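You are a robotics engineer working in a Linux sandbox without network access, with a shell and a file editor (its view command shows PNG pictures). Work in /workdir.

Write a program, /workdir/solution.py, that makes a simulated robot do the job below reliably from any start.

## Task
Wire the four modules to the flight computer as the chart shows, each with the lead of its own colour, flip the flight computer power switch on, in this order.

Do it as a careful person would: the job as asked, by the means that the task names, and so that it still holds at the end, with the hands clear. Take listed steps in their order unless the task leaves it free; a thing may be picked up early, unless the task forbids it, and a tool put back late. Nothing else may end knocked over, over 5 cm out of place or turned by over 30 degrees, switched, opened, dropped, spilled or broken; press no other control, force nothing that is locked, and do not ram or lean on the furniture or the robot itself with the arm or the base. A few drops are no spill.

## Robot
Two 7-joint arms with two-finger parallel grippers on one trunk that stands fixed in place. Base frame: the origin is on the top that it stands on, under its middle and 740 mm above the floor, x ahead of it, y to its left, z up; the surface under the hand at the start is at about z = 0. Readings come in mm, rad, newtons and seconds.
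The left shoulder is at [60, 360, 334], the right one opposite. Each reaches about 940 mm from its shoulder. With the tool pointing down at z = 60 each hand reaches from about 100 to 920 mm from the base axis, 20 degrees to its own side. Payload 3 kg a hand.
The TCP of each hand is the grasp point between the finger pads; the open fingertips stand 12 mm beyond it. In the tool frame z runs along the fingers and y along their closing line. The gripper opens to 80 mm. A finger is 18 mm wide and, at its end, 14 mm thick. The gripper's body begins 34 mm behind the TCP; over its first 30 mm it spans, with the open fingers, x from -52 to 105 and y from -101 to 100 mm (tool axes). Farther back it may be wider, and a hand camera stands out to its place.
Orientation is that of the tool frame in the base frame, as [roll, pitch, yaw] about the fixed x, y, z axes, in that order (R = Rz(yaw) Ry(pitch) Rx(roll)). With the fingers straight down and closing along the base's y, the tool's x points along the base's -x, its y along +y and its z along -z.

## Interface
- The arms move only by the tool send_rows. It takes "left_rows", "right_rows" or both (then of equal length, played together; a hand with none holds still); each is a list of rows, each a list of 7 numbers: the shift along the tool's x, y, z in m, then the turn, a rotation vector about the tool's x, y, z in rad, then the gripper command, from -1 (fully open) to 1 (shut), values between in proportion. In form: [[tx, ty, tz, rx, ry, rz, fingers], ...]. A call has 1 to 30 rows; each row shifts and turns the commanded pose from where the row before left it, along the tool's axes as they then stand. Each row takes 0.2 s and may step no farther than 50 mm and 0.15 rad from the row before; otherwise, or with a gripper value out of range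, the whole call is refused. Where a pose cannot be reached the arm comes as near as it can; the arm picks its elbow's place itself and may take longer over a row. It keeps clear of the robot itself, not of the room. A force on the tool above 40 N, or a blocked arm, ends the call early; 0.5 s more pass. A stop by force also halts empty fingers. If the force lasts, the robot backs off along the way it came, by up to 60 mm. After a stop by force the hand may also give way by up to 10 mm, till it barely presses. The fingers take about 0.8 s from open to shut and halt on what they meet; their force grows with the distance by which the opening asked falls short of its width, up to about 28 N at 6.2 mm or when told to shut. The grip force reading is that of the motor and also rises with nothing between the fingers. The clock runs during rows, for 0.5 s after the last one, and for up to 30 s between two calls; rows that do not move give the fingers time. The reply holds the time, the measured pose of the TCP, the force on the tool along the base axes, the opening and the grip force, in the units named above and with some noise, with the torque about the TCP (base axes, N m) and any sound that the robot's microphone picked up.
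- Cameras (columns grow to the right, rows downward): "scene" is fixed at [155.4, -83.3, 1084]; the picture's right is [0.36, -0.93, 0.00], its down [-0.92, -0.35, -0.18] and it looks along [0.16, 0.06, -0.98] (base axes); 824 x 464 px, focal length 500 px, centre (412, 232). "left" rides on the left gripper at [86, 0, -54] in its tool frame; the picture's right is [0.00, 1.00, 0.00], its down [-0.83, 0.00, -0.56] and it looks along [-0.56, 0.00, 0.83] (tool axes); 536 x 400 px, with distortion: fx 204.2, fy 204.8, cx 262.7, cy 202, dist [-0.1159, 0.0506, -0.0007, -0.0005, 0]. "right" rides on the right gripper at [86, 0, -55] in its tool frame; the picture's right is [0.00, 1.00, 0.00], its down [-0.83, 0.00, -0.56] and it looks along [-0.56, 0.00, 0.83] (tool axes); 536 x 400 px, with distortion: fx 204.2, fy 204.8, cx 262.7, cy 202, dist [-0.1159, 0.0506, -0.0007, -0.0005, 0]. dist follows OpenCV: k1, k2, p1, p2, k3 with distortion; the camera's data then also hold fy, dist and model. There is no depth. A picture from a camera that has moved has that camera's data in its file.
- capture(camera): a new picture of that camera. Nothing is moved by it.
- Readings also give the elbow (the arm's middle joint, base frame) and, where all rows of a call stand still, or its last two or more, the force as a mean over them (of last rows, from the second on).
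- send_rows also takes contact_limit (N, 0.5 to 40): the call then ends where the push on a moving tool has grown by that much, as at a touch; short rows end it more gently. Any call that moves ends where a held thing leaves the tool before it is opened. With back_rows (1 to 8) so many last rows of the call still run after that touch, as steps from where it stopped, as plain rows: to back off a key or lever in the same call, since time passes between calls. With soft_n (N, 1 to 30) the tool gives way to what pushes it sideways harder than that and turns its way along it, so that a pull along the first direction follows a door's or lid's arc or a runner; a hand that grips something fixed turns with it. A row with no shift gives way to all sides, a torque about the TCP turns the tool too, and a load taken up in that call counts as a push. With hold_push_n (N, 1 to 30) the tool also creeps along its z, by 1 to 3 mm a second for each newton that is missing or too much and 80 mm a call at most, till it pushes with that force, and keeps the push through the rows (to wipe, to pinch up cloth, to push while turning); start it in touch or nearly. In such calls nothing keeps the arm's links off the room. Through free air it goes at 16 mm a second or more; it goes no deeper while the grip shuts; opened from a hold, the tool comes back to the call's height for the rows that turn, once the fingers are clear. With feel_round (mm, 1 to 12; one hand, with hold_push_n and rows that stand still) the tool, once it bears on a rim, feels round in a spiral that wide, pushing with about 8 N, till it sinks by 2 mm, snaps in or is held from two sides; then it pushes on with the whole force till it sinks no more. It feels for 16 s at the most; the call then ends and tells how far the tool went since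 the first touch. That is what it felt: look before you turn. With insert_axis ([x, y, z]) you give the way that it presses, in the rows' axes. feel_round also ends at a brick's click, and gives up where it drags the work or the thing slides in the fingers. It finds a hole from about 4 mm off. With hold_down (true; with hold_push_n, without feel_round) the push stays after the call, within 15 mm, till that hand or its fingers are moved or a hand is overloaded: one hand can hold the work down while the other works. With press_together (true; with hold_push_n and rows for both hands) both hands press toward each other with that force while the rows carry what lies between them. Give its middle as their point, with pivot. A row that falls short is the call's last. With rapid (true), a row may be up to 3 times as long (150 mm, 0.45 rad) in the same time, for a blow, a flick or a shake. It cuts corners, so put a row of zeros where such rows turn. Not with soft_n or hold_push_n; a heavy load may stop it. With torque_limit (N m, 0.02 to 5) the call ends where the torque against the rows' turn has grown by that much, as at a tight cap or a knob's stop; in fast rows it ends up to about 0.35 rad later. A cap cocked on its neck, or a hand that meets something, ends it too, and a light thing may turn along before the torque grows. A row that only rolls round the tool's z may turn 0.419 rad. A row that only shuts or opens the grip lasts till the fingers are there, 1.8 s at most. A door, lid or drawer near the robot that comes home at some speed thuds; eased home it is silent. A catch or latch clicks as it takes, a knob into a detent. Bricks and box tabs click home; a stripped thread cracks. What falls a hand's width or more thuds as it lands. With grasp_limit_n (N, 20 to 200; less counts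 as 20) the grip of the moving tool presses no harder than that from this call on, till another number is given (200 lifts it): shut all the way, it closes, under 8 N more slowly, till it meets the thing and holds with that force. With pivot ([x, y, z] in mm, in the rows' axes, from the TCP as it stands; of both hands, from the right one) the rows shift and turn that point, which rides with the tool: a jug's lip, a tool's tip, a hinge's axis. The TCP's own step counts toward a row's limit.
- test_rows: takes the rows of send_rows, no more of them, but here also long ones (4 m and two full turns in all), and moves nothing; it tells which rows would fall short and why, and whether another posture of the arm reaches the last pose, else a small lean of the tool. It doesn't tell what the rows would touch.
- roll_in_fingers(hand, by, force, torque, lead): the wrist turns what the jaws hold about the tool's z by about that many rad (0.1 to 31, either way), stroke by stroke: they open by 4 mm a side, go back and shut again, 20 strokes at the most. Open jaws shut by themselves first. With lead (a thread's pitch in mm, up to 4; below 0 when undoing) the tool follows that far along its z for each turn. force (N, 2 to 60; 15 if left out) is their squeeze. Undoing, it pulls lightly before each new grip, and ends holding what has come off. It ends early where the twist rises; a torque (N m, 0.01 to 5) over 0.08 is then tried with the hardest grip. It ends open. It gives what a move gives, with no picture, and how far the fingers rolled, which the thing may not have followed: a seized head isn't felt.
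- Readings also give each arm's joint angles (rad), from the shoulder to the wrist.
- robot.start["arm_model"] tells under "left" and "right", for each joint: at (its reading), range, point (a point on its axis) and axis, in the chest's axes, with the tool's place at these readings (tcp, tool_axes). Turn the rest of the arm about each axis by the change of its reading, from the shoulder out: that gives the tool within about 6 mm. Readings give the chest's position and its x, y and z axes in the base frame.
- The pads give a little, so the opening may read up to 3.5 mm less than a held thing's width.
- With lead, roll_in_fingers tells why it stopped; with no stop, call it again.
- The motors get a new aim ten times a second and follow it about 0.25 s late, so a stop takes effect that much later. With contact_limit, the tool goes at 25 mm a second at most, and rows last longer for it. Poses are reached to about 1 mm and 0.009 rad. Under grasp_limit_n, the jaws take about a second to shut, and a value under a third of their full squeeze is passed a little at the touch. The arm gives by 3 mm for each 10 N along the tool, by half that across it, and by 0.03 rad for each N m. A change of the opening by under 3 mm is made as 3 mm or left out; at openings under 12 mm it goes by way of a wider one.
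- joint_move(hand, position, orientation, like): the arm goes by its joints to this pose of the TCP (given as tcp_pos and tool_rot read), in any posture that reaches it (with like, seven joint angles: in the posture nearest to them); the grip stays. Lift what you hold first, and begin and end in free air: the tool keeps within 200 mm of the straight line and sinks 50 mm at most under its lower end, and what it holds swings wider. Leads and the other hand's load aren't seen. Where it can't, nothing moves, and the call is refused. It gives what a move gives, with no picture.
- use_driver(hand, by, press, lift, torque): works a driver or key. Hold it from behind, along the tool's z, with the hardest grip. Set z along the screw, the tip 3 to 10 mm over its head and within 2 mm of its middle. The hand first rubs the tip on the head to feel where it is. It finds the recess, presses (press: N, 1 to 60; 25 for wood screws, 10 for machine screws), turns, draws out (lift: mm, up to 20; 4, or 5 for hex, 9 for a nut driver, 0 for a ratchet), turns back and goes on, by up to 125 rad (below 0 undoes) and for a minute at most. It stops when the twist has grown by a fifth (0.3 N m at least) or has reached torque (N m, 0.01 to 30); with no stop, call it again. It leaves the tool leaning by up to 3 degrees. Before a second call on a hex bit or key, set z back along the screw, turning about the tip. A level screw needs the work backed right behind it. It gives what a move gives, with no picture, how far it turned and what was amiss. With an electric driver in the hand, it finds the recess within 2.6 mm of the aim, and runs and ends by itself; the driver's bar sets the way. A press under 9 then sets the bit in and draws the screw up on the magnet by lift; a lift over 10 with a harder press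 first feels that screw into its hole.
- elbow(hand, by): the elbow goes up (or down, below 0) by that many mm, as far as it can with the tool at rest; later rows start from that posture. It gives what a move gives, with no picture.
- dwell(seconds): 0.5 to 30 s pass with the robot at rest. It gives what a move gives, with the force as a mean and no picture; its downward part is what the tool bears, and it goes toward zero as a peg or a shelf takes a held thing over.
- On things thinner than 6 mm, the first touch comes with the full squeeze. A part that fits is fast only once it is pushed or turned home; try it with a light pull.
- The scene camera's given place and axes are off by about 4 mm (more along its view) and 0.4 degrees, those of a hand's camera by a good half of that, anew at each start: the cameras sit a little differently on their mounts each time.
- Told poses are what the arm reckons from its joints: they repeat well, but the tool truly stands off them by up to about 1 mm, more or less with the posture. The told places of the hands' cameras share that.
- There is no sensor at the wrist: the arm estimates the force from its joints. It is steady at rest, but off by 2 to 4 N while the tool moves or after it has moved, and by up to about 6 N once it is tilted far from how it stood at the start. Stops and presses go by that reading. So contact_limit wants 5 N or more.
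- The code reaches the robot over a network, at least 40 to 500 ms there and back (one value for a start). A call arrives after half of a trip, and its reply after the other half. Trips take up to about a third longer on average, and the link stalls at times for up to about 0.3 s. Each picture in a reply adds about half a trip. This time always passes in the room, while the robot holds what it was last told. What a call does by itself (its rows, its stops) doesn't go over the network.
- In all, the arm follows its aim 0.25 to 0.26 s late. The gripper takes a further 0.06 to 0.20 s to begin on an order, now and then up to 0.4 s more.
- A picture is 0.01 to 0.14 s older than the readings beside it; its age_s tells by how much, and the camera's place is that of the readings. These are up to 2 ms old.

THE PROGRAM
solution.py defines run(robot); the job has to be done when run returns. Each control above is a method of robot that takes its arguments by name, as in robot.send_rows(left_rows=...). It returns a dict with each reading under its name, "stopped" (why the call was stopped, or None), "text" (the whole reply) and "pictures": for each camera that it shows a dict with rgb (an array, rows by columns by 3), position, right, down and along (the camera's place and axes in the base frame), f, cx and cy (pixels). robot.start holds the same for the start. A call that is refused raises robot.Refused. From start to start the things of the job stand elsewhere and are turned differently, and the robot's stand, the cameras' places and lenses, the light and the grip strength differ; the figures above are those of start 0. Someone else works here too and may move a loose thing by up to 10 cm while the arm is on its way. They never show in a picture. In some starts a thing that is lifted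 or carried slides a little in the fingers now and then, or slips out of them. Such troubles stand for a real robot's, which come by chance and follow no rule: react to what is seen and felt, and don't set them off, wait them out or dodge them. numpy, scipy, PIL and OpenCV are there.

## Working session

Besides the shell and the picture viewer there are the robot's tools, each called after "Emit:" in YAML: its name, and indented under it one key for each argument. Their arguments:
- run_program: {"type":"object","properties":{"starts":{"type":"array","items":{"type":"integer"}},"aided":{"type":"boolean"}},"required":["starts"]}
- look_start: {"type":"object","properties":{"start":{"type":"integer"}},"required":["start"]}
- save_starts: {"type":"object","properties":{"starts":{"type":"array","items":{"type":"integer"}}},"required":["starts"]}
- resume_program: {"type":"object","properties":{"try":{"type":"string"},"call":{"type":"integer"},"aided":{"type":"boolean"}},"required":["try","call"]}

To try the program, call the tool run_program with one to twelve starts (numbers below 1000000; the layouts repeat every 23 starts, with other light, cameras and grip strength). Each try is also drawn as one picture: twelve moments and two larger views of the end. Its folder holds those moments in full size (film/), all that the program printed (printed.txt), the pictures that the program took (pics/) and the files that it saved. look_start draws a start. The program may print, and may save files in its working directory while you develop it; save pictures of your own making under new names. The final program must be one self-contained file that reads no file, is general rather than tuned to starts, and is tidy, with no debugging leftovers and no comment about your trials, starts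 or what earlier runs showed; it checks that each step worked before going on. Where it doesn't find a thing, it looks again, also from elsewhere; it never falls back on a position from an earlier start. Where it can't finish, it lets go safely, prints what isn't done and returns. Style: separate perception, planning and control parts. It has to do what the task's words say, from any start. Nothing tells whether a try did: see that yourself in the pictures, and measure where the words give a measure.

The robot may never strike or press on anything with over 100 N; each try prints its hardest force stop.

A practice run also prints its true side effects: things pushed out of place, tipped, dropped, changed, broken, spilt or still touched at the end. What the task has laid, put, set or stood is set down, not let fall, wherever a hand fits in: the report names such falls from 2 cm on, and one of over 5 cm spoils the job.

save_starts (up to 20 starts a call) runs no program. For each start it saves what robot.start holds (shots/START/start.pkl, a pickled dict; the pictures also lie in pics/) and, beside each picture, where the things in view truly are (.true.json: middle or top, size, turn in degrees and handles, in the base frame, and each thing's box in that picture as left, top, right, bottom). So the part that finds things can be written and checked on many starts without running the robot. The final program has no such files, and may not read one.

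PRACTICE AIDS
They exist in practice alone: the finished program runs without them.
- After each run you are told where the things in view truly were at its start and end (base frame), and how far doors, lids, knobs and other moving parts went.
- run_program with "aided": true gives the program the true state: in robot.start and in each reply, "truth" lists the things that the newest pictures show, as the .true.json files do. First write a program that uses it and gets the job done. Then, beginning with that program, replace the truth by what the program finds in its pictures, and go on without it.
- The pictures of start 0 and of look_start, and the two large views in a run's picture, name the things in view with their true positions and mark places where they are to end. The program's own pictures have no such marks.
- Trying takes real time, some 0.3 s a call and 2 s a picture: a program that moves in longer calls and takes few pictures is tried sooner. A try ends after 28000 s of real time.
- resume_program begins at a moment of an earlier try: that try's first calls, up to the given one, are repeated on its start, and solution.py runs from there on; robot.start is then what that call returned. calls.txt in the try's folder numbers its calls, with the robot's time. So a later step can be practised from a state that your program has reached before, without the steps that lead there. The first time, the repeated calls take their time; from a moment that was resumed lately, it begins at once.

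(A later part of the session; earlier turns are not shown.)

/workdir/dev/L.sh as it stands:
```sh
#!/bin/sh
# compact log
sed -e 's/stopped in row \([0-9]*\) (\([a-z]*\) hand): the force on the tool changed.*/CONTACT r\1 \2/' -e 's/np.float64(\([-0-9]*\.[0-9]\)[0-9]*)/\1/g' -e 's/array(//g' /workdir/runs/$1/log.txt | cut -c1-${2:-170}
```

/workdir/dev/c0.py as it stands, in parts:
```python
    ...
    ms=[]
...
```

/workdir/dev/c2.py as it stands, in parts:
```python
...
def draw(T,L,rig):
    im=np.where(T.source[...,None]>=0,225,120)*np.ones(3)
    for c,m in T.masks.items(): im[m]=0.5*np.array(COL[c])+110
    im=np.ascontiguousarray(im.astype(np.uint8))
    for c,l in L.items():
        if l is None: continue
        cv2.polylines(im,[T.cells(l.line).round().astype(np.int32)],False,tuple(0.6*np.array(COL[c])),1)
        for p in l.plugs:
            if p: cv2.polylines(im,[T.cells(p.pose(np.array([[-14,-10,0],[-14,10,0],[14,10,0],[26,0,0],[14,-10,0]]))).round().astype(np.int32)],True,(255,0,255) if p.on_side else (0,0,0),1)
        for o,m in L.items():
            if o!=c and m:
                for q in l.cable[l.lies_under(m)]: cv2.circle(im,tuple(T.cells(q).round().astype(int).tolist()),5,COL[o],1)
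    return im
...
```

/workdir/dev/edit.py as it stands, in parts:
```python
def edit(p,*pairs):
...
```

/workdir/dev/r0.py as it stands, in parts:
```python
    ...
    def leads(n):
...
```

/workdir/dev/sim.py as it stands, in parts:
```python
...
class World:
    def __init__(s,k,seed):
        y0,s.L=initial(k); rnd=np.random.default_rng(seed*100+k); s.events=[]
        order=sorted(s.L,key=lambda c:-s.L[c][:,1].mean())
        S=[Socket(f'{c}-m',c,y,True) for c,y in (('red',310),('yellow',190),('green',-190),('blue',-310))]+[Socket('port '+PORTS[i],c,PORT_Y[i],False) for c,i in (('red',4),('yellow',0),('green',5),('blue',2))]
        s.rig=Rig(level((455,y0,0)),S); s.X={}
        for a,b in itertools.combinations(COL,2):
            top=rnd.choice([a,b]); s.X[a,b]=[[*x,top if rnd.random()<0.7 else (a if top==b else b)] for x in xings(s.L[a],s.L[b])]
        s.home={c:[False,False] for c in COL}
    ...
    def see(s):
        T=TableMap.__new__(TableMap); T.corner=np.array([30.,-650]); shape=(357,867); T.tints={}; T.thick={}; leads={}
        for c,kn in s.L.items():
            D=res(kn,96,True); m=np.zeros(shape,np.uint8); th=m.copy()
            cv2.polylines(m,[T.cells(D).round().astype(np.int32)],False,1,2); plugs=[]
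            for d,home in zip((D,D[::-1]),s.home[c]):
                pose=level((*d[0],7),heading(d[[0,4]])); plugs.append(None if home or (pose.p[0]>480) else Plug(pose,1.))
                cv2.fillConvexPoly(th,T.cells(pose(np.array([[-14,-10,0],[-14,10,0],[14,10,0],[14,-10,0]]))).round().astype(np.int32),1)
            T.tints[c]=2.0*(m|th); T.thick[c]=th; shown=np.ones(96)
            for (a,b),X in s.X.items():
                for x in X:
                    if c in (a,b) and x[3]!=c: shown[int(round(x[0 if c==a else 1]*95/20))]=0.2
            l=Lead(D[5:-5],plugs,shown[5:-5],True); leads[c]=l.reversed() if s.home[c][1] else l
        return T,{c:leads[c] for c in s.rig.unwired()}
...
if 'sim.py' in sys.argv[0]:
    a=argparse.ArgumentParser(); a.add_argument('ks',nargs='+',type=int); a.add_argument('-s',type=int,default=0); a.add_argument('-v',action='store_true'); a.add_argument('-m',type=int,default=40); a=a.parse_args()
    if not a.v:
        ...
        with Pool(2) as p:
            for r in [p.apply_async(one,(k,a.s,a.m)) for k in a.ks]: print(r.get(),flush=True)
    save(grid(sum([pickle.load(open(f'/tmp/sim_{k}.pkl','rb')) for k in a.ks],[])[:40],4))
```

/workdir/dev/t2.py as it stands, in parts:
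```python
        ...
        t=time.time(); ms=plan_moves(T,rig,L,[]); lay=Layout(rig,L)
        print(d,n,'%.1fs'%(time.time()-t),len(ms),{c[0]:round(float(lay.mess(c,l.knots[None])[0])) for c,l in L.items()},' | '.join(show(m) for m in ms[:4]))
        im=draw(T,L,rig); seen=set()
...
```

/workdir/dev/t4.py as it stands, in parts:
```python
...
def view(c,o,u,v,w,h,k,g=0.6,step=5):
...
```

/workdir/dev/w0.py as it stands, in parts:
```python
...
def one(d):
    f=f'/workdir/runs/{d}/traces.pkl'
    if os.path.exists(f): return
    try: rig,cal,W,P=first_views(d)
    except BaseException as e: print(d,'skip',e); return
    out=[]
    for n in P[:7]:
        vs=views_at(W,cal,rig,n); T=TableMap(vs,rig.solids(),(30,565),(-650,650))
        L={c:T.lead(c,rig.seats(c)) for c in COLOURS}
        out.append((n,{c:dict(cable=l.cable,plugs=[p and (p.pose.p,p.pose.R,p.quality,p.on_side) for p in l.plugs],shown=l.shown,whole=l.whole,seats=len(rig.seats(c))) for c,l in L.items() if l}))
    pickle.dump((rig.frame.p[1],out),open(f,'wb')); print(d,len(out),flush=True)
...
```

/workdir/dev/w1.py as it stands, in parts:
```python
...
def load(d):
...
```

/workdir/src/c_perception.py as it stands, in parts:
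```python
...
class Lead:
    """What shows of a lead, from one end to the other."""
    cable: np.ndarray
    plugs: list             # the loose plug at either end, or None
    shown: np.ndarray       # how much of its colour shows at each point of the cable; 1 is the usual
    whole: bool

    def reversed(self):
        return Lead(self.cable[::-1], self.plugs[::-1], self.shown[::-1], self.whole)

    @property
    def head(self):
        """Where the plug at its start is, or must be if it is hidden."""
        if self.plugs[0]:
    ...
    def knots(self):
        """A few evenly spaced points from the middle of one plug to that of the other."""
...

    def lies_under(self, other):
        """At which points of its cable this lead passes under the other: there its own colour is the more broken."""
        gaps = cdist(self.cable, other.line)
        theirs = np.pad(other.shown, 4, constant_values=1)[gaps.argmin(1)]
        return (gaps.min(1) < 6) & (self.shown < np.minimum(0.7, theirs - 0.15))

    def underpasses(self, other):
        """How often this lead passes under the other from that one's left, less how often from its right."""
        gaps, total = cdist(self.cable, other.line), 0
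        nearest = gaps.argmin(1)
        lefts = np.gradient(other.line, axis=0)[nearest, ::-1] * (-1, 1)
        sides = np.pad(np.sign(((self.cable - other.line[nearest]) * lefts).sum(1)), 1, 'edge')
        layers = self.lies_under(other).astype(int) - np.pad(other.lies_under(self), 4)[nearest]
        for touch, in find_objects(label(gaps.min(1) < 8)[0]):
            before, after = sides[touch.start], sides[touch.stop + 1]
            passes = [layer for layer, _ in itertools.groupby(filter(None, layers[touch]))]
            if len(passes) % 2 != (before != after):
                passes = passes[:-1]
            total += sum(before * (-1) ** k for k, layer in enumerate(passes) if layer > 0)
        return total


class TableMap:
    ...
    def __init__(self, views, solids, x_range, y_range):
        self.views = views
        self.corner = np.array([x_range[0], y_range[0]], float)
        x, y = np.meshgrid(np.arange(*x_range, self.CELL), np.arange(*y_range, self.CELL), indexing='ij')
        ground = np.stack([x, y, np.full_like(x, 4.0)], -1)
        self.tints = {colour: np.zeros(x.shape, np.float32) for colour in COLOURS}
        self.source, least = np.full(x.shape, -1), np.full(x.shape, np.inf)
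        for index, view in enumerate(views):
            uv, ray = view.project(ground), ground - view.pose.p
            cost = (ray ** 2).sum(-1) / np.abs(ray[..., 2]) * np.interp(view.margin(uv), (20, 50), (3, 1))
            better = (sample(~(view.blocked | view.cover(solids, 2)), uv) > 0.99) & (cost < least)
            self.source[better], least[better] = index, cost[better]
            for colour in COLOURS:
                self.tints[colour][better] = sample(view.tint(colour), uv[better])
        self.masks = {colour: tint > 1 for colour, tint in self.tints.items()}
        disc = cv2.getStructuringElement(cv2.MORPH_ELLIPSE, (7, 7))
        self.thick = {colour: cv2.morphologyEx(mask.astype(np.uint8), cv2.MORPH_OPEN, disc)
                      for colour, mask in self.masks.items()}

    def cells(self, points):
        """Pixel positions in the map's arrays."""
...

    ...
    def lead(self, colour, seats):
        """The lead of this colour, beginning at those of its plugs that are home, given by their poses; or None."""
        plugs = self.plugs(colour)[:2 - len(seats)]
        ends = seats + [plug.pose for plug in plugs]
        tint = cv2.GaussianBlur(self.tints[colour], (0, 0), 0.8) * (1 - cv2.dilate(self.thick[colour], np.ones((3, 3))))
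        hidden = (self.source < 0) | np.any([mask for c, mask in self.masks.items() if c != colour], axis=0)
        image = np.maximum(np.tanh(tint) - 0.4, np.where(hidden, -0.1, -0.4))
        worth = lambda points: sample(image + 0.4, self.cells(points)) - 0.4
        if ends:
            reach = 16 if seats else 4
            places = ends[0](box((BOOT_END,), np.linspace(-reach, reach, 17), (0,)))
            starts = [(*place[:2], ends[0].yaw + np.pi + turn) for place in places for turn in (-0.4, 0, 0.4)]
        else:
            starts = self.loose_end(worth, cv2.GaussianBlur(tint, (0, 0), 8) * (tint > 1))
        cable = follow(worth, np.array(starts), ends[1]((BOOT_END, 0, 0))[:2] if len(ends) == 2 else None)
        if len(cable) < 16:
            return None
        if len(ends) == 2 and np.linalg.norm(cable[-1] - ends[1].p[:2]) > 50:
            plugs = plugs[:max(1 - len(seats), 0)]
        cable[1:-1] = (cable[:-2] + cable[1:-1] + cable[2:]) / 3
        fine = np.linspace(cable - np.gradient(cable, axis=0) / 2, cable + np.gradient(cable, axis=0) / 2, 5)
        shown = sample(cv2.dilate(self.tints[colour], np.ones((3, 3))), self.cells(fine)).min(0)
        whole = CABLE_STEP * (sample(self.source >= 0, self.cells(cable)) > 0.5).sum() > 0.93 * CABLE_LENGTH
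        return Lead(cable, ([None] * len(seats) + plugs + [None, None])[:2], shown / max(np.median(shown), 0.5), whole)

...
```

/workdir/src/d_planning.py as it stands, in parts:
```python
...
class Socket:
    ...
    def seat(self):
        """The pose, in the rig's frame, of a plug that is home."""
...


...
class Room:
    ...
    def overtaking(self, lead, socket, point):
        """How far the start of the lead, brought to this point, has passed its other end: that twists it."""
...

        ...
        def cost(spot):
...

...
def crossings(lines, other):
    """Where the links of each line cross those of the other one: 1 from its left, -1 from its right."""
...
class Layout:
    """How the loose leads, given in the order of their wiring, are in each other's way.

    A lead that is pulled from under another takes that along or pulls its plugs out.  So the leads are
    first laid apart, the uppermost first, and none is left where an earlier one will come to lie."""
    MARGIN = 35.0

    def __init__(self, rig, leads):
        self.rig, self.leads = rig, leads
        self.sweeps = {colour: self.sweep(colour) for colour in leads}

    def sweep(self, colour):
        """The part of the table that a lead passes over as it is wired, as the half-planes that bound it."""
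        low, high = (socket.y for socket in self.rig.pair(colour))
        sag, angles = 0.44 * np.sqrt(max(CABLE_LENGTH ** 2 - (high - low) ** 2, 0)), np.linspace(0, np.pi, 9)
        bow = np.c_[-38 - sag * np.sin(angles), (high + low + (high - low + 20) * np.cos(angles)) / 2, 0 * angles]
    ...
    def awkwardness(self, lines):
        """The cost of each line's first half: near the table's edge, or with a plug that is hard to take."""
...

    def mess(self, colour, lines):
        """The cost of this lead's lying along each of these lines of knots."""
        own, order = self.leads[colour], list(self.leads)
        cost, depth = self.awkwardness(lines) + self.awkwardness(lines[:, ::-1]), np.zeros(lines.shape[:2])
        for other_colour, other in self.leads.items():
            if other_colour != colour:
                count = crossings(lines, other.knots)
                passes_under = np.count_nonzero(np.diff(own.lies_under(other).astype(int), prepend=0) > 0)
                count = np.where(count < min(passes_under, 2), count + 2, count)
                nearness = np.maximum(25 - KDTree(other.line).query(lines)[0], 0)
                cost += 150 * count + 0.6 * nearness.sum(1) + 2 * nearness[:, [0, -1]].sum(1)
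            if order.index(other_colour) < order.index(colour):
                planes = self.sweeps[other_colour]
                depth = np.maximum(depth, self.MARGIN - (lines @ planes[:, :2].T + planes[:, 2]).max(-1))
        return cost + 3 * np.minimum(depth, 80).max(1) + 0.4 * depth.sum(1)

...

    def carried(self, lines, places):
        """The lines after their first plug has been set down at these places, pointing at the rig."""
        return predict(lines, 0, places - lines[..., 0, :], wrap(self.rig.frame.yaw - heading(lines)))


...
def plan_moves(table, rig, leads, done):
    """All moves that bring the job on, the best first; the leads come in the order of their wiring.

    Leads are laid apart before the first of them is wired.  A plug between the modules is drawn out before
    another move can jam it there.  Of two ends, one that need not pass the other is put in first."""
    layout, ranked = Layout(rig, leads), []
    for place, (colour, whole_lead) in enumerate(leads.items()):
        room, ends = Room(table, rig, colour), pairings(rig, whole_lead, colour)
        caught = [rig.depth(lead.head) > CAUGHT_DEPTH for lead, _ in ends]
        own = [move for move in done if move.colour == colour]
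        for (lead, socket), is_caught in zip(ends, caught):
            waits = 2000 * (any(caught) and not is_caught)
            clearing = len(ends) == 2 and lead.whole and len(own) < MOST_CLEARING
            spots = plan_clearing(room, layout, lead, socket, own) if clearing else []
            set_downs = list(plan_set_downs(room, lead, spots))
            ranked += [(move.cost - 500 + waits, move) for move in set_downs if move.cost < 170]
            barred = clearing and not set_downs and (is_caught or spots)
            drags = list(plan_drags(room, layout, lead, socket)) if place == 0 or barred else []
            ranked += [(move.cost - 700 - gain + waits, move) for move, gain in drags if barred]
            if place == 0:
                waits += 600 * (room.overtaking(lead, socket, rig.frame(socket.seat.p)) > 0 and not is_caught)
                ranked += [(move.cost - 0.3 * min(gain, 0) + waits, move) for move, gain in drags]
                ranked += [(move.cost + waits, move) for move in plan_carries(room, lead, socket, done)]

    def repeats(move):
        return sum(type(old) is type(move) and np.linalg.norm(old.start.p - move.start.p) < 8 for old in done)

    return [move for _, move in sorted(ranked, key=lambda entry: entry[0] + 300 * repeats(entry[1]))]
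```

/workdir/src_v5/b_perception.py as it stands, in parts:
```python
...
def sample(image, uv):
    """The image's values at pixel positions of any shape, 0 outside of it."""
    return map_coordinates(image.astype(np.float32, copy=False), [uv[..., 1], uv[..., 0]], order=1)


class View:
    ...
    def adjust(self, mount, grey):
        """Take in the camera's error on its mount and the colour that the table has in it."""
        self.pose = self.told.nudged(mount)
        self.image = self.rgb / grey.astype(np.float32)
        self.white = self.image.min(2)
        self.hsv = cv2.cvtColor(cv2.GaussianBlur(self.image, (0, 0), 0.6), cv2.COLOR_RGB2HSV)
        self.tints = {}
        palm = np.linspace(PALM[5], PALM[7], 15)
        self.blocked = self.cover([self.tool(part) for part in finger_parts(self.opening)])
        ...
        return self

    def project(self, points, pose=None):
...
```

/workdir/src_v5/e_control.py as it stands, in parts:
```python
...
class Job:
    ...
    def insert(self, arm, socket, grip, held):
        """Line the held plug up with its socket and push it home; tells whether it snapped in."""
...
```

```bash
cd /workdir && cat > dev/w2.py <<'E'
exec(open('/workdir/dev/w1.py').read())
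D=sorted((f.split('/')[-2] for f in glob.glob('/workdir/runs/*/traces.pkl')),key=lambda d:(int(d.split('start')[1])%23,d))
import collections; H=[]
for d in D:
  for n,L in load(d)[1]:
    for a,b in itertools.combinations(L,2):
        A,B=L[a],L[b]; X=crossings(A.knots[None],B.knots)[0]
        if abs(X).sum()!=1: continue
        g=cdist(A.cable,B.cable); ia,ib=g.min(1)<6,g.min(0)<6
        if not ia.any(): print(d[2:],n,a[0],b[0],'plug'); continue
        sa,sb=A.shown[ia].min(),B.shown[ib].min(); H.append((min(sa,sb),max(sa,sb)))
        if not(A.underpasses(B) or B.underpasses(A)): print(d[2:],n,a[0],b[0],A.shown[ia].round(1),B.shown[ib].round(1),np.flatnonzero(ia)[0],np.flatnonzero(ib)[0],len(A.cable),len(B.cable))
H=np.array(H); print(len(H),np.percentile(H,[5,25,50,75,95],axis=0).T)
E
python3 dev/w2.py | cut -c1-170
```

```text
8_start0 123 r y [0.9 1.  1. ] [1.1 1.1 1.1 1.1] 13 26 32 85
8_start1 112 g b plug
8_start1 133 g b plug
8_start1 141 g b plug
9_start3 61 r g plug
9_start3 71 r g plug
9_start5 166 r y [0.] [1.1 1. ] 0 32 24 85
9_start7 171 y g [1.1 1.2 1.2 1.2 1.1 1.1 1.1 1.1 1.1 1.1] [0.6 1.3 0.8 0.4 0.3 0.4 0.6 0.2 0. ] 25 0 86 85
9_start8 161 y g [0.9 0.9] [1.  0.9] 27 75 85 85
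9_start9 64 r g [0.1] [1.1 1.1] 0 76 17 85
9_start9 190 g b [1.2 1.2 1.1 1.  1.1 1.2 1.1 1.1 1.  1.  1.2] [1.2 1.3 1.3 1.2 1.2 1.2 1.2 1.1 1.1 0.7 0. ] 11 68 86 86
2_start34 64 r b [0.9] [1.2] 85 2 86 86
2_start34 77 r b [0.5] [1.2] 85 2 86 86
2_start34 101 r b plug
9_start12 71 r g [0. 0.] [1.  1.2] 0 81 21 86
9_start12 146 y b [1. 1. 1.] [0. 0.] 65 24 85 85
9_start13 143 r g [0.  0.  1.2] [0. 0.] 18 54 23 85
9_start13 143 y b [1.1 1.1] [0.] 81 0 86 16
1_start15 40 r g [0.3 0.3] [0.9 0.4] 38 62 86 86
2_start38 40 r g [0.3 0.3] [0.8 0.3] 38 62 86 86
1_start16 40 r g plug
1_start16 87 r g [1.  0.2] [1.2 1.1 1.2] 83 67 85 85
1_start16 116 r g [0.5] [1.1 1.2] 84 68 85 85
1_start16 142 r g [0.9 0. ] [1.3 1.2 1.2] 84 15 86 85
2_start42 183 r y plug
1_start20 111 g b plug
1_start20 133 g b plug
1_start21 44 r g [0.1 0. ] [0.1 0.3] 47 11 86 85
1_start21 69 r g [0.1 0.5] [0.4 0.  0.9] 47 72 86 85
1_start21 92 y b [0.8 0.2 0.4] [0.8 0.2 0.8] 42 12 86 85
1_start21 114 r g [0.8 0.  0.7] [1.2 0.1 0.3] 46 10 85 85
2_start44 110 y b [0.4 0.1 0.8] [0.3 0.1 0.8] 43 9 86 85
193 [[0.   0.   0.   0.13 0.55]
 [0.21 0.76 0.99 1.06 1.22]]
```

```bash
cd /workdir && python3 - <<'E'
s=open('dev/w0.py').read()
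s=s.replace("    if os.path.exists(f): return\n","")
s=s.replace("        out.append((n,{c:dict(","""        def rgb(l):
            fine=np.linspace(l.cable-np.gradient(l.cable,axis=0)/2,l.cable+np.gradient(l.cable,axis=0)/2,5); src=map_coordinates(T.source,T.cells(fine)[...,::-1].transpose(2,0,1),order=0,cval=-1); o=np.ones((*src.shape,3))
            for k,v in enumerate(vs):
                uv=v.project(np.insert(fine,2,4,axis=-1)); o[src==k]=np.stack([sample(v.image[...,j],uv) for j in range(3)],-1)[src==k]
            return o
        out.append((n,{c:dict(rgb=rgb(l),""")
open('dev/w0.py','w').write(s)
E
time python3 dev/w0.py '022*' '021*' '019*' '018_start[0-2]' | wc -l
cat > dev/w3.py <<'E'
exec(open('/workdir/dev/lib.py').read())
D=sorted((f.split('/')[-2] for f in glob.glob('/workdir/runs/*/traces.pkl')),key=lambda d:(int(d.split('start')[1])%23,d))
R=[]
def tone(rgb): return rgb@np.exp(2j*np.pi*np.arange(3)/3)
for d in D:
  for n,L in pickle.load(open(f'/workdir/runs/{d}/traces.pkl','rb'))[1]:
    for a,b in itertools.combinations(L,2):
        A,B=L[a],L[b]; X=crossings(A['cable'][None],B['cable'])[0]
        if abs(X).sum()!=1 or not(A['whole'] and B['whole']): continue
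        i,j=np.argwhere(X)[0]
        if min(i,j,len(A['cable'])-i,len(B['cable'])-j)<5: continue
        g=cdist(A['cable'],B['cable']); ia,ib=g.min(1)<6,g.min(0)<6
        ta,tb=tone(A['rgb']),tone(B['rgb']); ma,mb=(np.median(t.real)+1j*np.median(t.imag) for t in (ta,tb))
        f=lambda t,m,o:((t-m)/(o-m)).real
        R.append((d[2:],n,a[0]+b[0],A['shown'][ia].min(),B['shown'][ib].min(),f(ta[:,ia],ma,mb).max(),f(tb[:,ib],mb,ma).max(),ia.sum()))
for p in ('ry','rg','rb','yg','yb','gb'):
    print(p,' '.join('%d%d:%d,%d'%(min(r[3]*10,9),min(r[4]*10,9),round(r[5]*10),round(r[6]*10)) for r in R if r[2]==p))
E
python3 dev/w3.py
```

```text
39
ry 09:11,1 09:7,7 06:7,7 08:10,1 09:11,0 09:9,1 09:10,0 09:9,1 09:10,1
rg 11:8,2 00:9,2 38:9,1 90:1,10 90:0,10 90:1,10 90:0,10 90:-1,11 90:2,12 90:0,10 90:0,10 90:0,11 90:0,11 90:1,10 90:0,11 90:0,11 90:0,12 00:8,8 90:0,12 26:8,2 06:8,2 24:8,2 10:7,3 90:0,11 40:7,4 23:7,3 22:8,3 20:7,3 10:8,2 00:7,3 00:7,3 20:6,4 00:8,2 03:8,2
rb 90:1,9 90:2,9 90:1,9 90:1,9 90:1,9 90:0,9 90:1,9 90:2,10 90:1,9 90:1,9 90:0,10 90:1,10 90:1,10 08:9,1 90:0,11 90:1,11 90:1,10 90:0,10 90:1,9 90:0,10 90:1,10 90:0,10 07:9,1 07:9,2 06:8,2 07:9,1 07:9,1 08:10,1 08:10,1 08:9,1 08:9,1
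yg 51:8,2 60:7,3 62:9,3 60:9,11 82:8,2 70:8,3 90:-1,12 90:2,12 79:8,2 29:9,1 99:8,2 80:7,10
yb 90:2,10 08:9,2 06:8,3 14:8,2 40:6,10 90:1,10 07:9,1 08:10,1 29:10,0 07:9,1 07:9,1 07:10,1 06:11,1 05:11,1 05:11,1 35:10,3 04:9,1 12:8,3 18:9,2 17:9,1 04:9,1 11:7,3 06:9,1 25:8,2 05:9,1
gb 90:3,9 93:1,10 92:0,10 94:1,9 74:3,7 09:11,0 96:1,9 96:1,9 96:2,9 90:1,9 92:2,8 91:0,10 91:0,10 96:2,8 92:2,9 90:1,10 90:2,10 91:1,9 95:0,10
real	2m11.045s
user	4m6.134s
sys	0m3.196s
```

```bash
cd /workdir && python3 - <<'E'
exec(open('/workdir/dev/edit.py').read())
edit('b_perception.py',
("    return map_coordinates(image.astype(np.float32, copy=False), [uv[..., 1], uv[..., 0]], order=1)",
 "    return map_coordinates(image.astype(np.result_type(image, np.float32), copy=False), [uv[..., 1], uv[..., 0]], order=1)"),
("        self.white = self.image.min(2)\n","        self.white = self.image.min(2)\n        self.tones = self.image @ np.exp(2j * np.pi * np.arange(3) / 3)     # each colour as a point of a plane\n"))
edit('c_perception.py',
("    shown: np.ndarray       # how much of its colour shows at each point of the cable; 1 is the usual\n","    tones: np.ndarray       # the colours that show round each point of the cable\n"),
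("self.shown[::-1]","self.tones[::-1]"),
(("    def lies_under(self, other):","    def underpasses"),'''    def lies_under(self, other):
        """At which points of its cable this lead passes under the other: there the other's colour shows."""
        shares = ((self.tones - self.tones.mean()) / (other.tones.mean() - self.tones.mean())).real
        return (cdist(self.cable, other.line).min(1) < 6) & (shares.max(1) > 0.6)

'''),
("        self.source, least = np.full(x.shape, -1), np.full(x.shape, np.inf)\n","        self.tones, self.source, least = np.zeros(x.shape, complex), np.full(x.shape, -1), np.full(x.shape, np.inf)\n"),
("            self.source[better], least[better] = index, cost[better]\n","            self.tones[better], self.source[better], least[better] = sample(view.tones, uv[better]), index, cost[better]\n"),
("""        fine = np.linspace(cable - np.gradient(cable, axis=0) / 2, cable + np.gradient(cable, axis=0) / 2, 5)
        shown = sample(cv2.dilate(self.tints[colour], np.ones((3, 3))), self.cells(fine)).min(0)
""","""        fine = cable[:, None] + np.linspace(-0.4, 0.4, 5)[:, None] * np.gradient(cable, axis=0)[:, None]
"""),
("shown / max(np.median(shown), 0.5), whole)","sample(self.tones, self.cells(fine)), whole)"))
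E
cat dev/edit.py; grep -n "def underpasses" -B8 -A3 src/c_perception.py
```

```text
def edit(p,*pairs):
    p='/workdir/src/'+p; s=open(p).read()
    for a,b in pairs:
        if isinstance(a,tuple): a=s[s.index(a[0]):s.index(a[1],s.index(a[0]))] if a[1] else s[s.index(a[0]):]
        assert s.count(a)==1,(a,s.count(a)); s=s.replace(a,b)
    open(p,'w').write(s)
195-        way = np.r_[0, np.cumsum(np.linalg.norm(np.diff(line, axis=0), axis=1))]
196-        return np.transpose([np.interp(np.linspace(0, way[-1], 21), way, values) for values in line.T])
197-
198-    def lies_under(self, other):
199-        """At which points of its cable this lead passes under the other: there the other's colour shows."""
200-        shares = ((self.tones - self.tones.mean()) / (other.tones.mean() - self.tones.mean())).real
201-        return (cdist(self.cable, other.line).min(1) < 6) & (shares.max(1) > 0.6)
202-
203:    def underpasses(self, other):
204-        """How often this lead passes under the other from that one's left, less how often from its right."""
205-        gaps, total = cdist(self.cable, other.line), 0
206-        nearest = gaps.argmin(1)
```

```bash
cd /workdir && python3 - <<'E'
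s=open('dev/w0.py').read()
a=s.index("        def rgb(l):"); b=s.index("        out.append((n,{c:dict(")
s=s[:a]+s[b:]; s=s.replace("rgb=rgb(l),","").replace("shown=l.shown","shown=l.tones")
open('dev/w0.py','w').write(s)
s=open('dev/sim.py').read()
s=s.replace("shown=np.ones(96)","TN=dict(red=1,yellow=1j,green=-1,blue=-1j); shown=np.full((96,1),TN[c],complex)").replace("*95/20))]=0.2","*95/20))]=TN[x[3]]")
open('dev/sim.py','w').write(s)
E
python3 dev/w0.py '022*' '021*' '019*' '018_start[0-2]' | wc -l; python3 dev/w1.py | grep -v "^[0-9]* [0-9]* - | - | - | - | -"
```

```text
39
0 18 - | rg1< gb1> | gb3?1,0,0 | ry1> yb2 gb3?-1,0,0 | gb3?1,0,0
1 18 - | - | rg1< | rg1< | gb1?-1,0,0
2 18 - | - | rg1< | rg1< gb1> | rg1< gb1>
3 19 rb1< | rg1?-1,0,0 rb1< gb2 | rg1?-1,0,0 rb1< gb2 | gb2 | gb1>
4 19 - | ry2 | ry1< | ry1> rg2 yg2 gb2 | ry1> rg2 yg2 gb2
5 19 rb1> | gb1> | gb1> | gb1> | gb1>
6 19 - | - | ry1< yb1> | - | ry1<
7 19 rg1> rb1> gb2H | ry1< rb1?-1,0,0 yb2 | ry1< rg1> rb1> yg1> yb2 gb2H | ry1< rg1> rb1> yg1> yb2 gb2H | ry1< rg1> rb1> yg3> gb2H
7 21 rg1> rb1> gb2H | rg1> rb1> gb2H | rg1> gb2H | gb2H | gb1<
7 22 rg1> rb1> gb2H | rg1> rb1> gb2H | rg1> gb2H | rg1> rb1> gb2H | rg1> rb3> gb2H
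8 19 - | - | - | rg2 yg2 gb1> | rg2 yg2 gb1>
8 22 - | - | - | yb1< | yb1<
9 19 - | rg1?-1,0,0 gb1> | - | gb1> | yg2>?0,0,-1 yb1>
10 19 rg1< | rg1< | rg1< gb1> | gb1> | yg2 yb2>?0,0,1 gb1>
10 21 rg1< | - | - | - | -
10 22 rg1< | - | - | rg0<?0,-1,0 | -
11 19 - | - | yb1> | - | rg3H rb1< gb1>
11 22 rg2H rb1< | rg2H rb1?-1,0,0 | rg2H rb1?-1,0,0 | rg2H rb1?1,0,0 yb2 | rg2H
12 19 - | rg1?-1,0,0 gb1> | rg1< gb1> | gb1> | yg2>?0,0,-1 yb1?-1,0,0 gb1>
13 19 - | rg1> | rg1?-1,0,0 gb1> | rg1> rb1> | ry2 rg1> yg2 yb1?-1,0,0
14 19 rg2H yb2H | rg4H yb2<?0,-1,0 gb1> | rg6H?0,2,1 yb2 gb1> | rg5H?1,2,2 rb2 yb2H gb2 | ry2 rg5> rb6<?0,-1,0 yg2 yb2H gb4H
14 21 rg2H yb2H | rg2H yb2H | rg2H yb2H | rg2H yb2H | rg2H yb2H
14 22 rg2H yb2H | rg2H yb2H | rg2H yb2H | rg2H yb2H | rg2H yb2H
15 21 rg1< | - | - | - | rg0<?0,1,0
15 22 rg1< | rg1< | rg1< | - | rg0<?0,-1,0
16 21 rg1> rb2 | rg1> | rg1?-1,0,0 | rg1?-1,0,0 | rg1?1,0,0
19 21 rb1> | rb1> | rb1> | - | rb1<
19 22 rb1> | rb1> | rb1> | rb1> | -
20 21 rb1< yb2 | rb1< yb2 | rb1< yb2 | rb2 gb1?-1,0,0 | rb2 gb1?-1,0,0
20 22 rb1< yb2 | rb1< yb1< | yb1< | yb1< | yb1<
21 21 rg1< yb1< | rg1< yb1< | rg1< yb1< | rg1< yb1< | yb1<
21 22 rg1< yb1< | yb1< | yb1< | yb1< | yb1<
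22 21 rb1< | rb1< | - | - | -
22 22 rb1< | rb1< | - | - | -
```

```bash
cd /workdir && python3 - <<'E'
exec(open('/workdir/dev/edit.py').read())
edit('d_planning.py',
("    MARGIN = 35.0\n","    MARGIN = 35.0\n    CROSSING, HOOK = 150.0, 400.0       # the costs of leads that cross, and that are hooked into each other\n"),
(("    def mess(self, colour, lines):","    def carried(self"),'''    def others(self, colour):
        return [lead for other, lead in self.leads.items() if other != colour]

    def tangles(self, colour, lead, lines):
        """How many crossings and hooks the lead has once it is moved to lie along each of these lines.

        Where it passes under another it goes on doing so, as its plugs are only moved over things."""
        counts, hooks = np.zeros((2, len(lines)))
        for other in self.others(colour):
            signs = crossings(lines, other.knots)
            under = lead.underpasses(other) if other.underpasses(lead) or crossings(lead.knots, other.knots).sum() else 0
            over = signs.sum((1, 2)) - under
            counts += np.maximum(np.abs(signs).sum((1, 2)), abs(under) + np.abs(over))
            hooks += under * over != 0
        return counts, hooks

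    def mess(self, colour, lead, lines):
        """The cost of this lead's lying along each of these lines of knots."""
        counts, hooks = self.tangles(colour, lead, lines)
        cost = self.CROSSING * counts + self.HOOK * hooks + self.awkwardness(lines) + self.awkwardness(lines[:, ::-1])
        for other in self.others(colour):
            nearness = np.maximum(25 - KDTree(other.line).query(lines)[0], 0)
            cost += 0.6 * nearness.sum(1) + 2 * nearness[:, [0, -1]].sum(1)
        depth = np.zeros(lines.shape[:2])
        for earlier in itertools.takewhile(colour.__ne__, self.leads):
            planes = self.sweeps[earlier]
            depth = np.maximum(depth, self.MARGIN - (lines @ planes[:, :2].T + planes[:, 2]).max(-1))
        return cost + 3 * np.minimum(depth, 80).max(1) + 0.4 * depth.sum(1)

    def gains(self, colour, lead, lines):
        """How much less of a mess the lead is along each of these lines; it is not to move where it lies under another."""
        pinned = [knot for other in self.others(colour) for knot in cdist(lead.cable[lead.lies_under(other)], lead.knots).argmin(1)]
        upset = np.linalg.norm(lines[:, pinned] - lead.knots[pinned], axis=-1).max(1, initial=0)
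        return self.mess(colour, lead, lead.knots[None]) - self.mess(colour, lead, lines) - 8 * np.maximum(upset - 30, 0)

'''))
s=open('dev/t2.py').read().replace("lay.mess(c,l.knots[None])","lay.mess(c,l,l.knots[None])"); open('dev/t2.py','w').write(s)
E
sed -i 's/l.lies_under(m)\]/l.lies_under(m)]/' dev/c2.py; python3 dev/t2.py 022_start30:46,68,94,242,315,823 022_start37:46,70 022_start34:46,100 2>&1 | cut -c1-220
```

```text
022_start30 40 2.2s 74 {'r': 335, 'b': 1791, 'y': 388, 'g': 1978} y -145L [386, -179]/-6 [290.0, -226.0] 8/0 | y -137L [386, -179]/-6 [290.0, -226.0] 8/-0.28 | y -137L [386, -179]/-6 [290.0, -226.0] 8/0.28 | y -129R [386
022_start30 62 2.2s 66 {'r': 334, 'b': 1794, 'y': 13, 'g': 1979} r -37R [331, 87]/-1 [290.0, -51.0] 8/0 | r -34L [331, 87]/-1 [290.0, -51.0] 8/0 | r -29R [331, 87]/-1 [290.0, -51.0] 8/0.28 | r -29R [331, 87]/-1 [290.0, -
022_start30 88 2.0s 52 {'r': 165, 'b': 1845, 'y': 14, 'g': 1720} g -259L [387, 192]/30 [364.0, 74.0] 8/0.28 | g -256R [387, 192]/30 [364.0, 74.0] 8/0.28 | r 4L [289, -52]/-25 port E 8/0.14 | r 4R [289, -52]/-25 port E 8/
022_start30 235 2.0s 49 {'r': 643, 'b': 1741, 'y': 17, 'g': 1594} g -135L [373, 168]/38 [339.0, 24.0] 8/0.28 | g -134R [373, 168]/38 [339.0, 24.0] 8/0.28 | b 237R [350, 42]/-37 drag [299.0, -66.0] | b 240L [350, 42]/-37 
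022_start30 309 1.4s 33 {'b': 912, 'y': 13, 'g': 1779} g 270R [334, 31]/84 drag [327.0, -69.0] | g 273L [334, 31]/84 drag [327.0, -69.0] | g 228R [341, 45]/42 drag [334.0, -75.0] | g 232L [341, 45]/42 drag [334.0, -75.0]
022_start30 817 0.9s 28 {'b': 872, 'y': 71, 'g': 1623} g -581R [293, 21]/88 [340.0, -26.0] 8/0 | g -579L [293, 21]/88 [340.0, -26.0] 8/0 | g -572R [293, 21]/88 [340.0, -26.0] 8/0.28 | g -572R [293, 21]/88 [340.0, -26.0] 
022_start37 40 2.2s 71 {'r': 754, 'b': 846, 'y': 1657, 'g': 1348} r -426L [384, 193]/8 [339.0, 275.0] 8/-0.28 | r -421R [384, 193]/8 [339.0, 275.0] 8/0 | r -413R [384, 193]/8 [339.0, 275.0] 8/0.28 | r -413R [384, 193]/8 
022_start37 65 2.4s 63 {'r': 745, 'b': 833, 'y': 1652, 'g': 1198} r -315R [359, 201]/-8 [314.0, 300.0] 8/0 | r -307R [359, 201]/-8 [314.0, 300.0] 8/0.28 | r -295L [359, 201]/-8 [314.0, 300.0] 8/-0.28 | r -292R [359, 201]
022_start34 40 2.9s 108 {'r': 946, 'b': 790, 'y': 779, 'g': 1443} b -487R [371, -150]/5 [341.0, -500.0] 8/-0.28 | b -405R [371, -150]/5 [366.0, -475.0] 8/0 | y 240L [388, -226]/-1 drag [268.0, -229.0] | r -299R [266, 46]
022_start34 77 2.6s 92 {'r': 945, 'b': 443, 'y': 1244, 'g': 1400} r -322R [266, 45]/1 [240.0, 125.0] 8/0 | r -318L [266, 45]/1 [240.0, 125.0] 8/-0.28 | r -314R [266, 45]/1 [240.0, 125.0] 8/0.28 | r -314R [266, 45]/1 [240
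```

View /workdir/v/a.png

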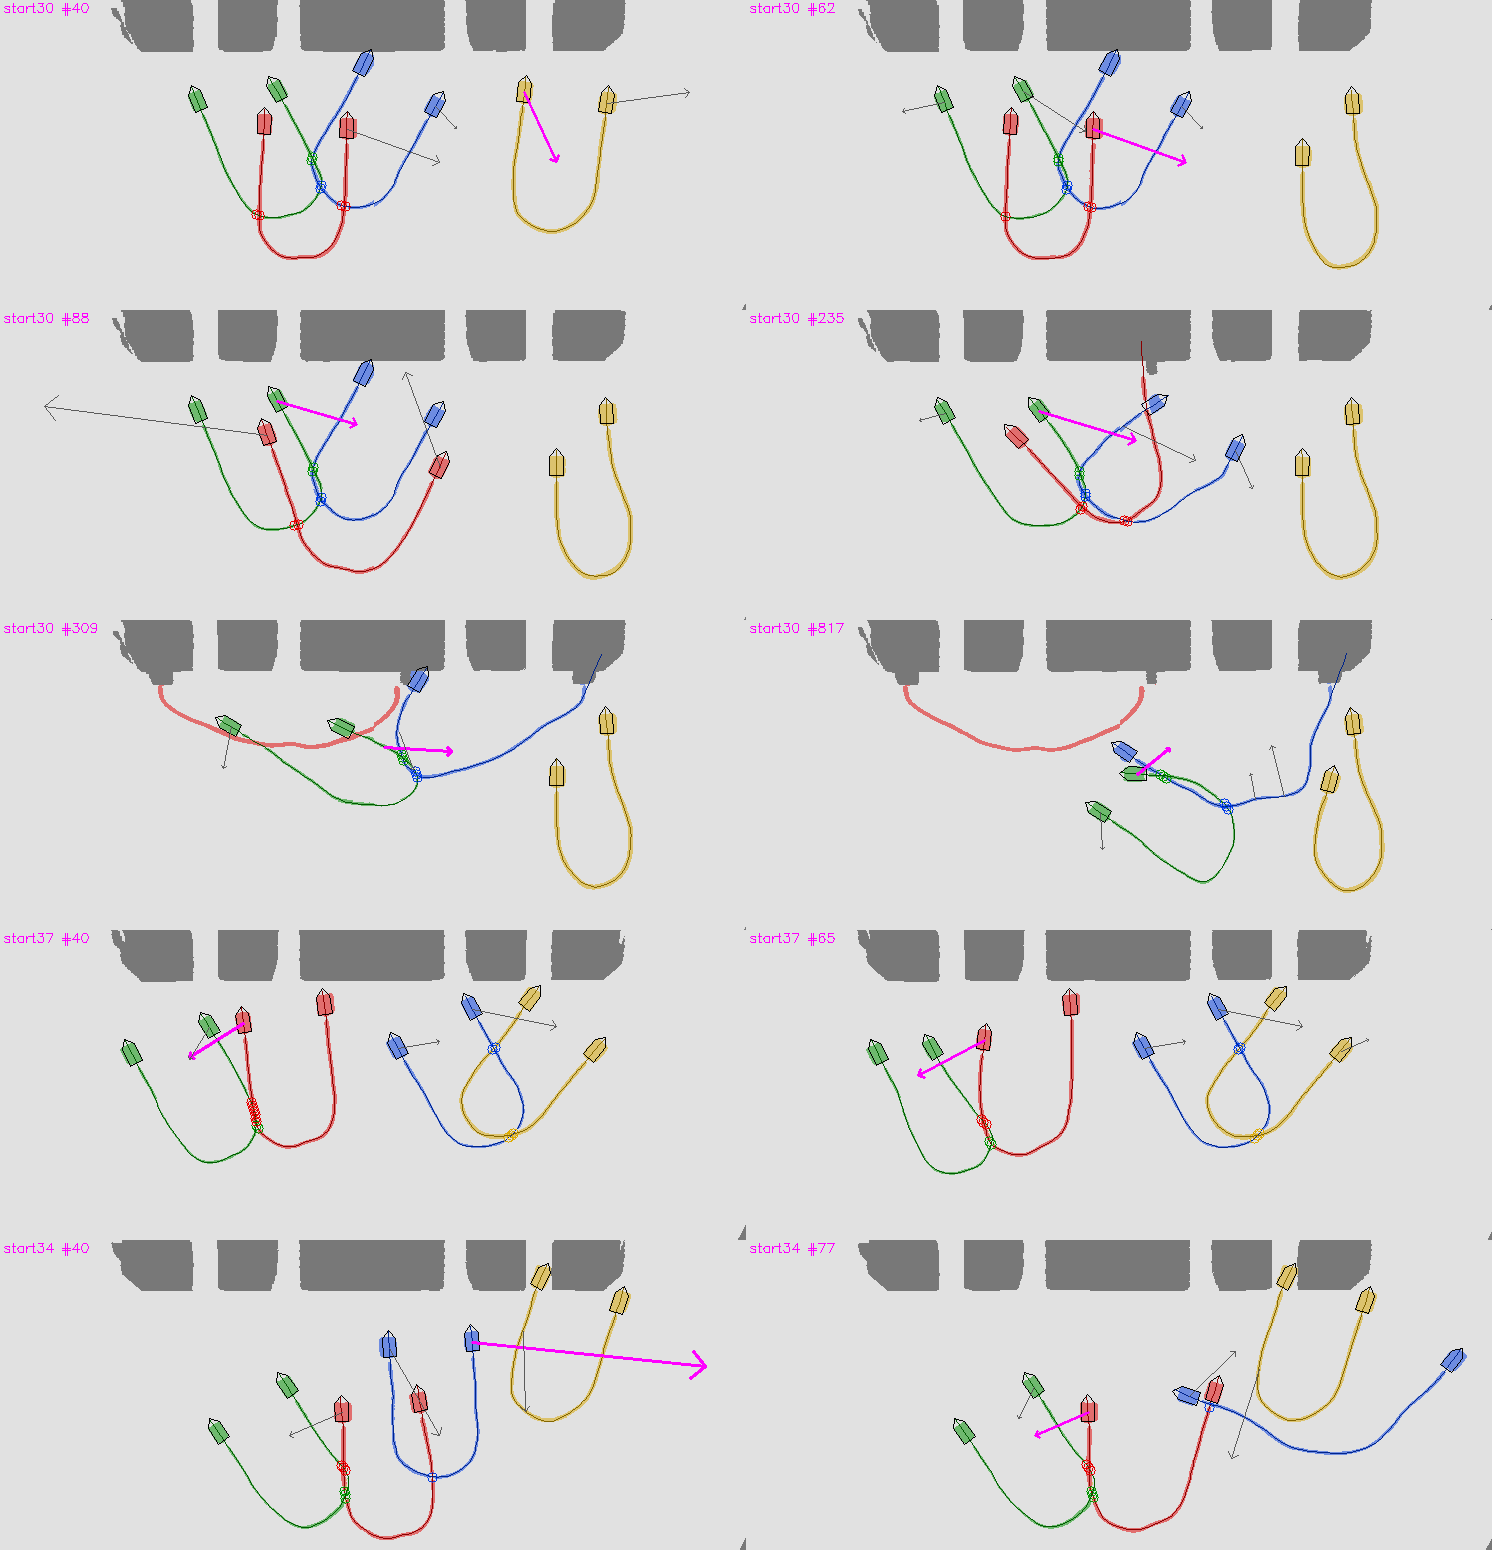

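```bash
cd /workdir && python3 - <<'E'
exec(open('/workdir/dev/edit.py').read())
edit('d_planning.py',
("""                waits += 600 * (room.overtaking(lead, socket, rig.frame(socket.seat.p)) > 0 and not is_caught)
""","""                seat = rig.frame(socket.seat.p)[:2]
                hooks = layout.tangles(colour, lead, layout.carried(lead.knots, seat[None]))[1][0]
                waits += 0 if is_caught else 600 * (room.overtaking(lead, socket, seat) > 0) + 300 * hooks
"""))
s=open('dev/sim.py').read()
s=s.replace("a.add_argument('-m',type=int,default=40); a=a.parse_args()","a.add_argument('-m',type=int,default=40); a.add_argument('-x',default=''); a.add_argument('-q',action='store_true'); a=a.parse_args(); exec(a.x); tot=[]")
s=s.replace("for k in a.ks]: print(r.get(),flush=True)","for k in a.ks]:\n                tot.append(r.get())\n                if not a.q: print(tot[-1],flush=True)\n        t=' '.join(tot); print(a.x,'moves',sum(int(x.split()[1]) for x in tot),'max',max(int(x.split()[1]) for x in tot),{k:t.count(k) for k in ('UNDER:','UNDER!','CLASP','~','D ','NONE')})")
s=s.replace("rnd.random()<0.7","rnd.random()<0.6")
open('dev/sim.py','w').write(s)
E
K="3 5 7 8 10 11 14 15 16 19 20 21"; python3 dev/sim.py $K -s 1 | cut -c1-200; python3 dev/sim.py $K -s 1 -x 'Layout.CROSSING=260' | cut -c1-200
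```

```text
3: 20 yD bD yD gs gD ys rs bs~ bs gs r+ r+ b+ b+ ys~ y+ y+ g+~ gD g+ 37s
5: 14 yD bs gs yD r+ r+~ b+ b+ ys~ y+ y+ g+~ gD g+ 24s
7: 16 gs ys gs gs rs bD~ r+ rs r+ b+~ b+~ y+ y+ g+~ gs g+ 27s
8: 14 bD gs bs~ r+ r+ ys b+ ys b+ y+ y+ g+~ gD g+ 23s
10: 14 gD gs gs ys r+ r+ b+ b+ y+~ yD y+ g+~ gD g+ 22s
11: 16 bs~ yD~ gs(UNDER:r) ys gs r+ r+ gs b+ bD~ yD b+ y+ y+~ g+~ g+ 27s
14: 14 yD gs bs r+ r+ bs ys b+ b+~ y+ yD y+ g+~ g+ 25s
15: 16 ys~ ys bs gs r+ r+ gs b+ yD b+ ys~ y+ y+ g+~ gs g+ 27s
16: 16 rD bs gD ys rs bs gs r+ r+ b+ b+ y+~ y+ g+~ gD g+ 29s
19: 16 yD gs gD rs bs~ bD ys r+ r+ b+ ys b+ y+ y+ g+~ g+ 33s
20: 18 yD rD bs gs r+~ bs bs(UNDER!:r) bs ys ys r+ b+ b+ y+~ y+ g+~ gs g+ 27s
21: 17 gs yD gs gs ys bs ys ys r+ r+ b+ b+ ys~ y+ y+ g+~ g+ 34s
 moves 191 max 20 {'UNDER:': 1, 'UNDER!': 1, 'CLASP': 0, '~': 33, 'D ': 26, 'NONE': 0}
3: 18 yD bD yD rs gs bs~ bs ys r+ r+ b+ b+ ys~ y+ y+ g+~ gs(UNDER!:r) g+ 33s
5: 14 bs yD gs yD r+ r+~ b+ b+ ys~ y+ y+ g+~ gD g+ 24s
7: 15 gs ys rs bD~ gs r+ rs r+ b+~ b+~ y+ y+ g+~ gs g+ 26s
8: 14 bD bs~ gs r+ r+ ys b+ ys b+ y+ y+ g+~ gD g+ 23s
10: 14 gD gs gs ys r+ r+ b+ b+ y+~ yD y+ g+~ gD g+ 22s
11: 16 bs~ gs(UNDER:r) yD~ ys gs r+ r+ gs b+ bD~ yD b+ y+ y+~ g+~ g+ 28s
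14: 14 yD gs bs r+ bs ys r+ b+ b+~ y+ yD y+ g+~ g+ 23s
15: 19 ys~ ys bs gs rs gs r+~ bD ys r+ gs b+ b+ ys~ y+ y+ g+~ gs g+ 33s
16: 15 rs bs gD gs gs ys r+ r+ b+ b+ y+~ y+ g+~ gs g+ 24s
19: 16 yD rs bs~ bD ys gs gD r+ r+ b+ ys b+ y+ y+ g+~ g+ 37s
20: 18 yD rD bs gs r+~ bs bs(UNDER!:r) bs ys ys r+ b+ b+ y+~ y+ g+~ gs g+ 27s
21: 16 gs yD gs gs bs ys ys bs r+ r+ b+ b+ y+ y+ g+~ g+ 31s
Layout.CROSSING=260 moves 189 max 19 {'UNDER:': 1, 'UNDER!': 2, 'CLASP': 0, '~': 33, 'D ': 22, 'NONE': 0}
```

```bash
cd /workdir && for s in 37 44 43 40 45 38 33 42 31 32 34; do echo -n "$s: "; dev/S.sh 022_start$s 36 | python3 -c "
import sys,re
o=[]
for l in sys.stdin:
    w=l.split()
    if len(w)<3: continue
    k=next((x for x in w if re.fullmatch('[rgby][LR]',x)),'?')
    t='D' if ' D ' in l else '+' if ('-m' in l or re.search(r'\] -?\d* ?[A-F] ',l)) else 's'
    ex=re.findall(r'\|SB#\d+ .{14}|\|pz [\d.]+|<[^>]*>|\|held[^|]*|\|p\[[^]]*\]|\|[fr]\[[^]]*\]|\|[fr]OK|\|pk [^|]*',l); ex=[e for e in ex if 'click' not in e]
    o.append(k[0]+t+''.join(ex).strip()+('t%d'%l.count('t!') if l.count('t!')>3 else ''))
print(len(o),' '.join(o))
"; done
```

```text
37: 19 gs bs ys ys rs rs bs ys rs r+ r+ gD b+ b+ y+ y+ g+ gs g+
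44: 21 gs yD|pz 13.9 bs ys|SB#118 plug does not yD|pz 13.8 ys bs ys yD<#239 right hand out of reach, approached > r+ r+ gD<#312 right hand out of reach, approached > b+ bD b+ ys y+ y+ g+ gs g+
43: 19 bs bs yD|pz 13.8 ys ys gs yD|pz 12.5 ys ys|SB#240 plug does not ys r+ r+ b+ b+ y+ y+ g+ gs g+
40: 20 rD bs gs ys ys ys ys r+ bs r+ b+ bD bs b+ ys y+ y+|held [-3.2 0.1 -0.2] [0.0 -0.1 -0.0] 1.0 19.2 g+ gs g+
45: 20 gD bs ys gD gs r+ gs r+ b+ b+ y+|SB#297 plug does not yD y+ y+ g+ gs g+ bD|pz 13.9<#501 heard: pop CONTACT r3 right> bD|pz 13.8 b+
38: 17 ys bs gs gs ys ys rs rs r+ r+ b+|p[-8.9 -0.5 -0.2]|fOK b+ ys y+ y+ g+ g+
33: 19 gD ys gs gs r+ r+ b+ b+ y+|SB#256 plug does not yD y+|SB#292 plug does not yD y+ y+|SB#356 plug does not yD y+ g+ gs g+|p[-4.2 0 -1.8]|fOK
42: 21 yD gD gD rs bs bD|pz 12.6 yD bD yD rs rs r+ r+ b+|p[-7.5 -0.2 -1.4]|fOK bD b+ y+ y+ g+ gs g+
31: 20 bD gs bD bD r+ r+ ys bs b+ bD b+|SB#303 plug does not bD ys b+ y+ y+ g+ gs g+|p[-8.8 0.4 -1.5]|f[-9.5 0.2 -0.1]|r[-9.4 -0.7 1.2]|r[-8.7 -1.5 6.3]|r[-8.4 2.2 -2.3]|r[-7.8 0.9 -6 ] g+
32: 17 ys gs gs bs r+ rs r+ b+ ys|SB#244 plug does not yD b+ y+ y+ gs g+ gs g+
34: 23 bs bs|SB#72 plug does not rD bs yD gs yD yD<#203 right hand out of reach, approached >|SB#203 right arm was yD gs r+ r+ gs b+ yD b+ ys y+ gs y+ g+ gs g+
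```

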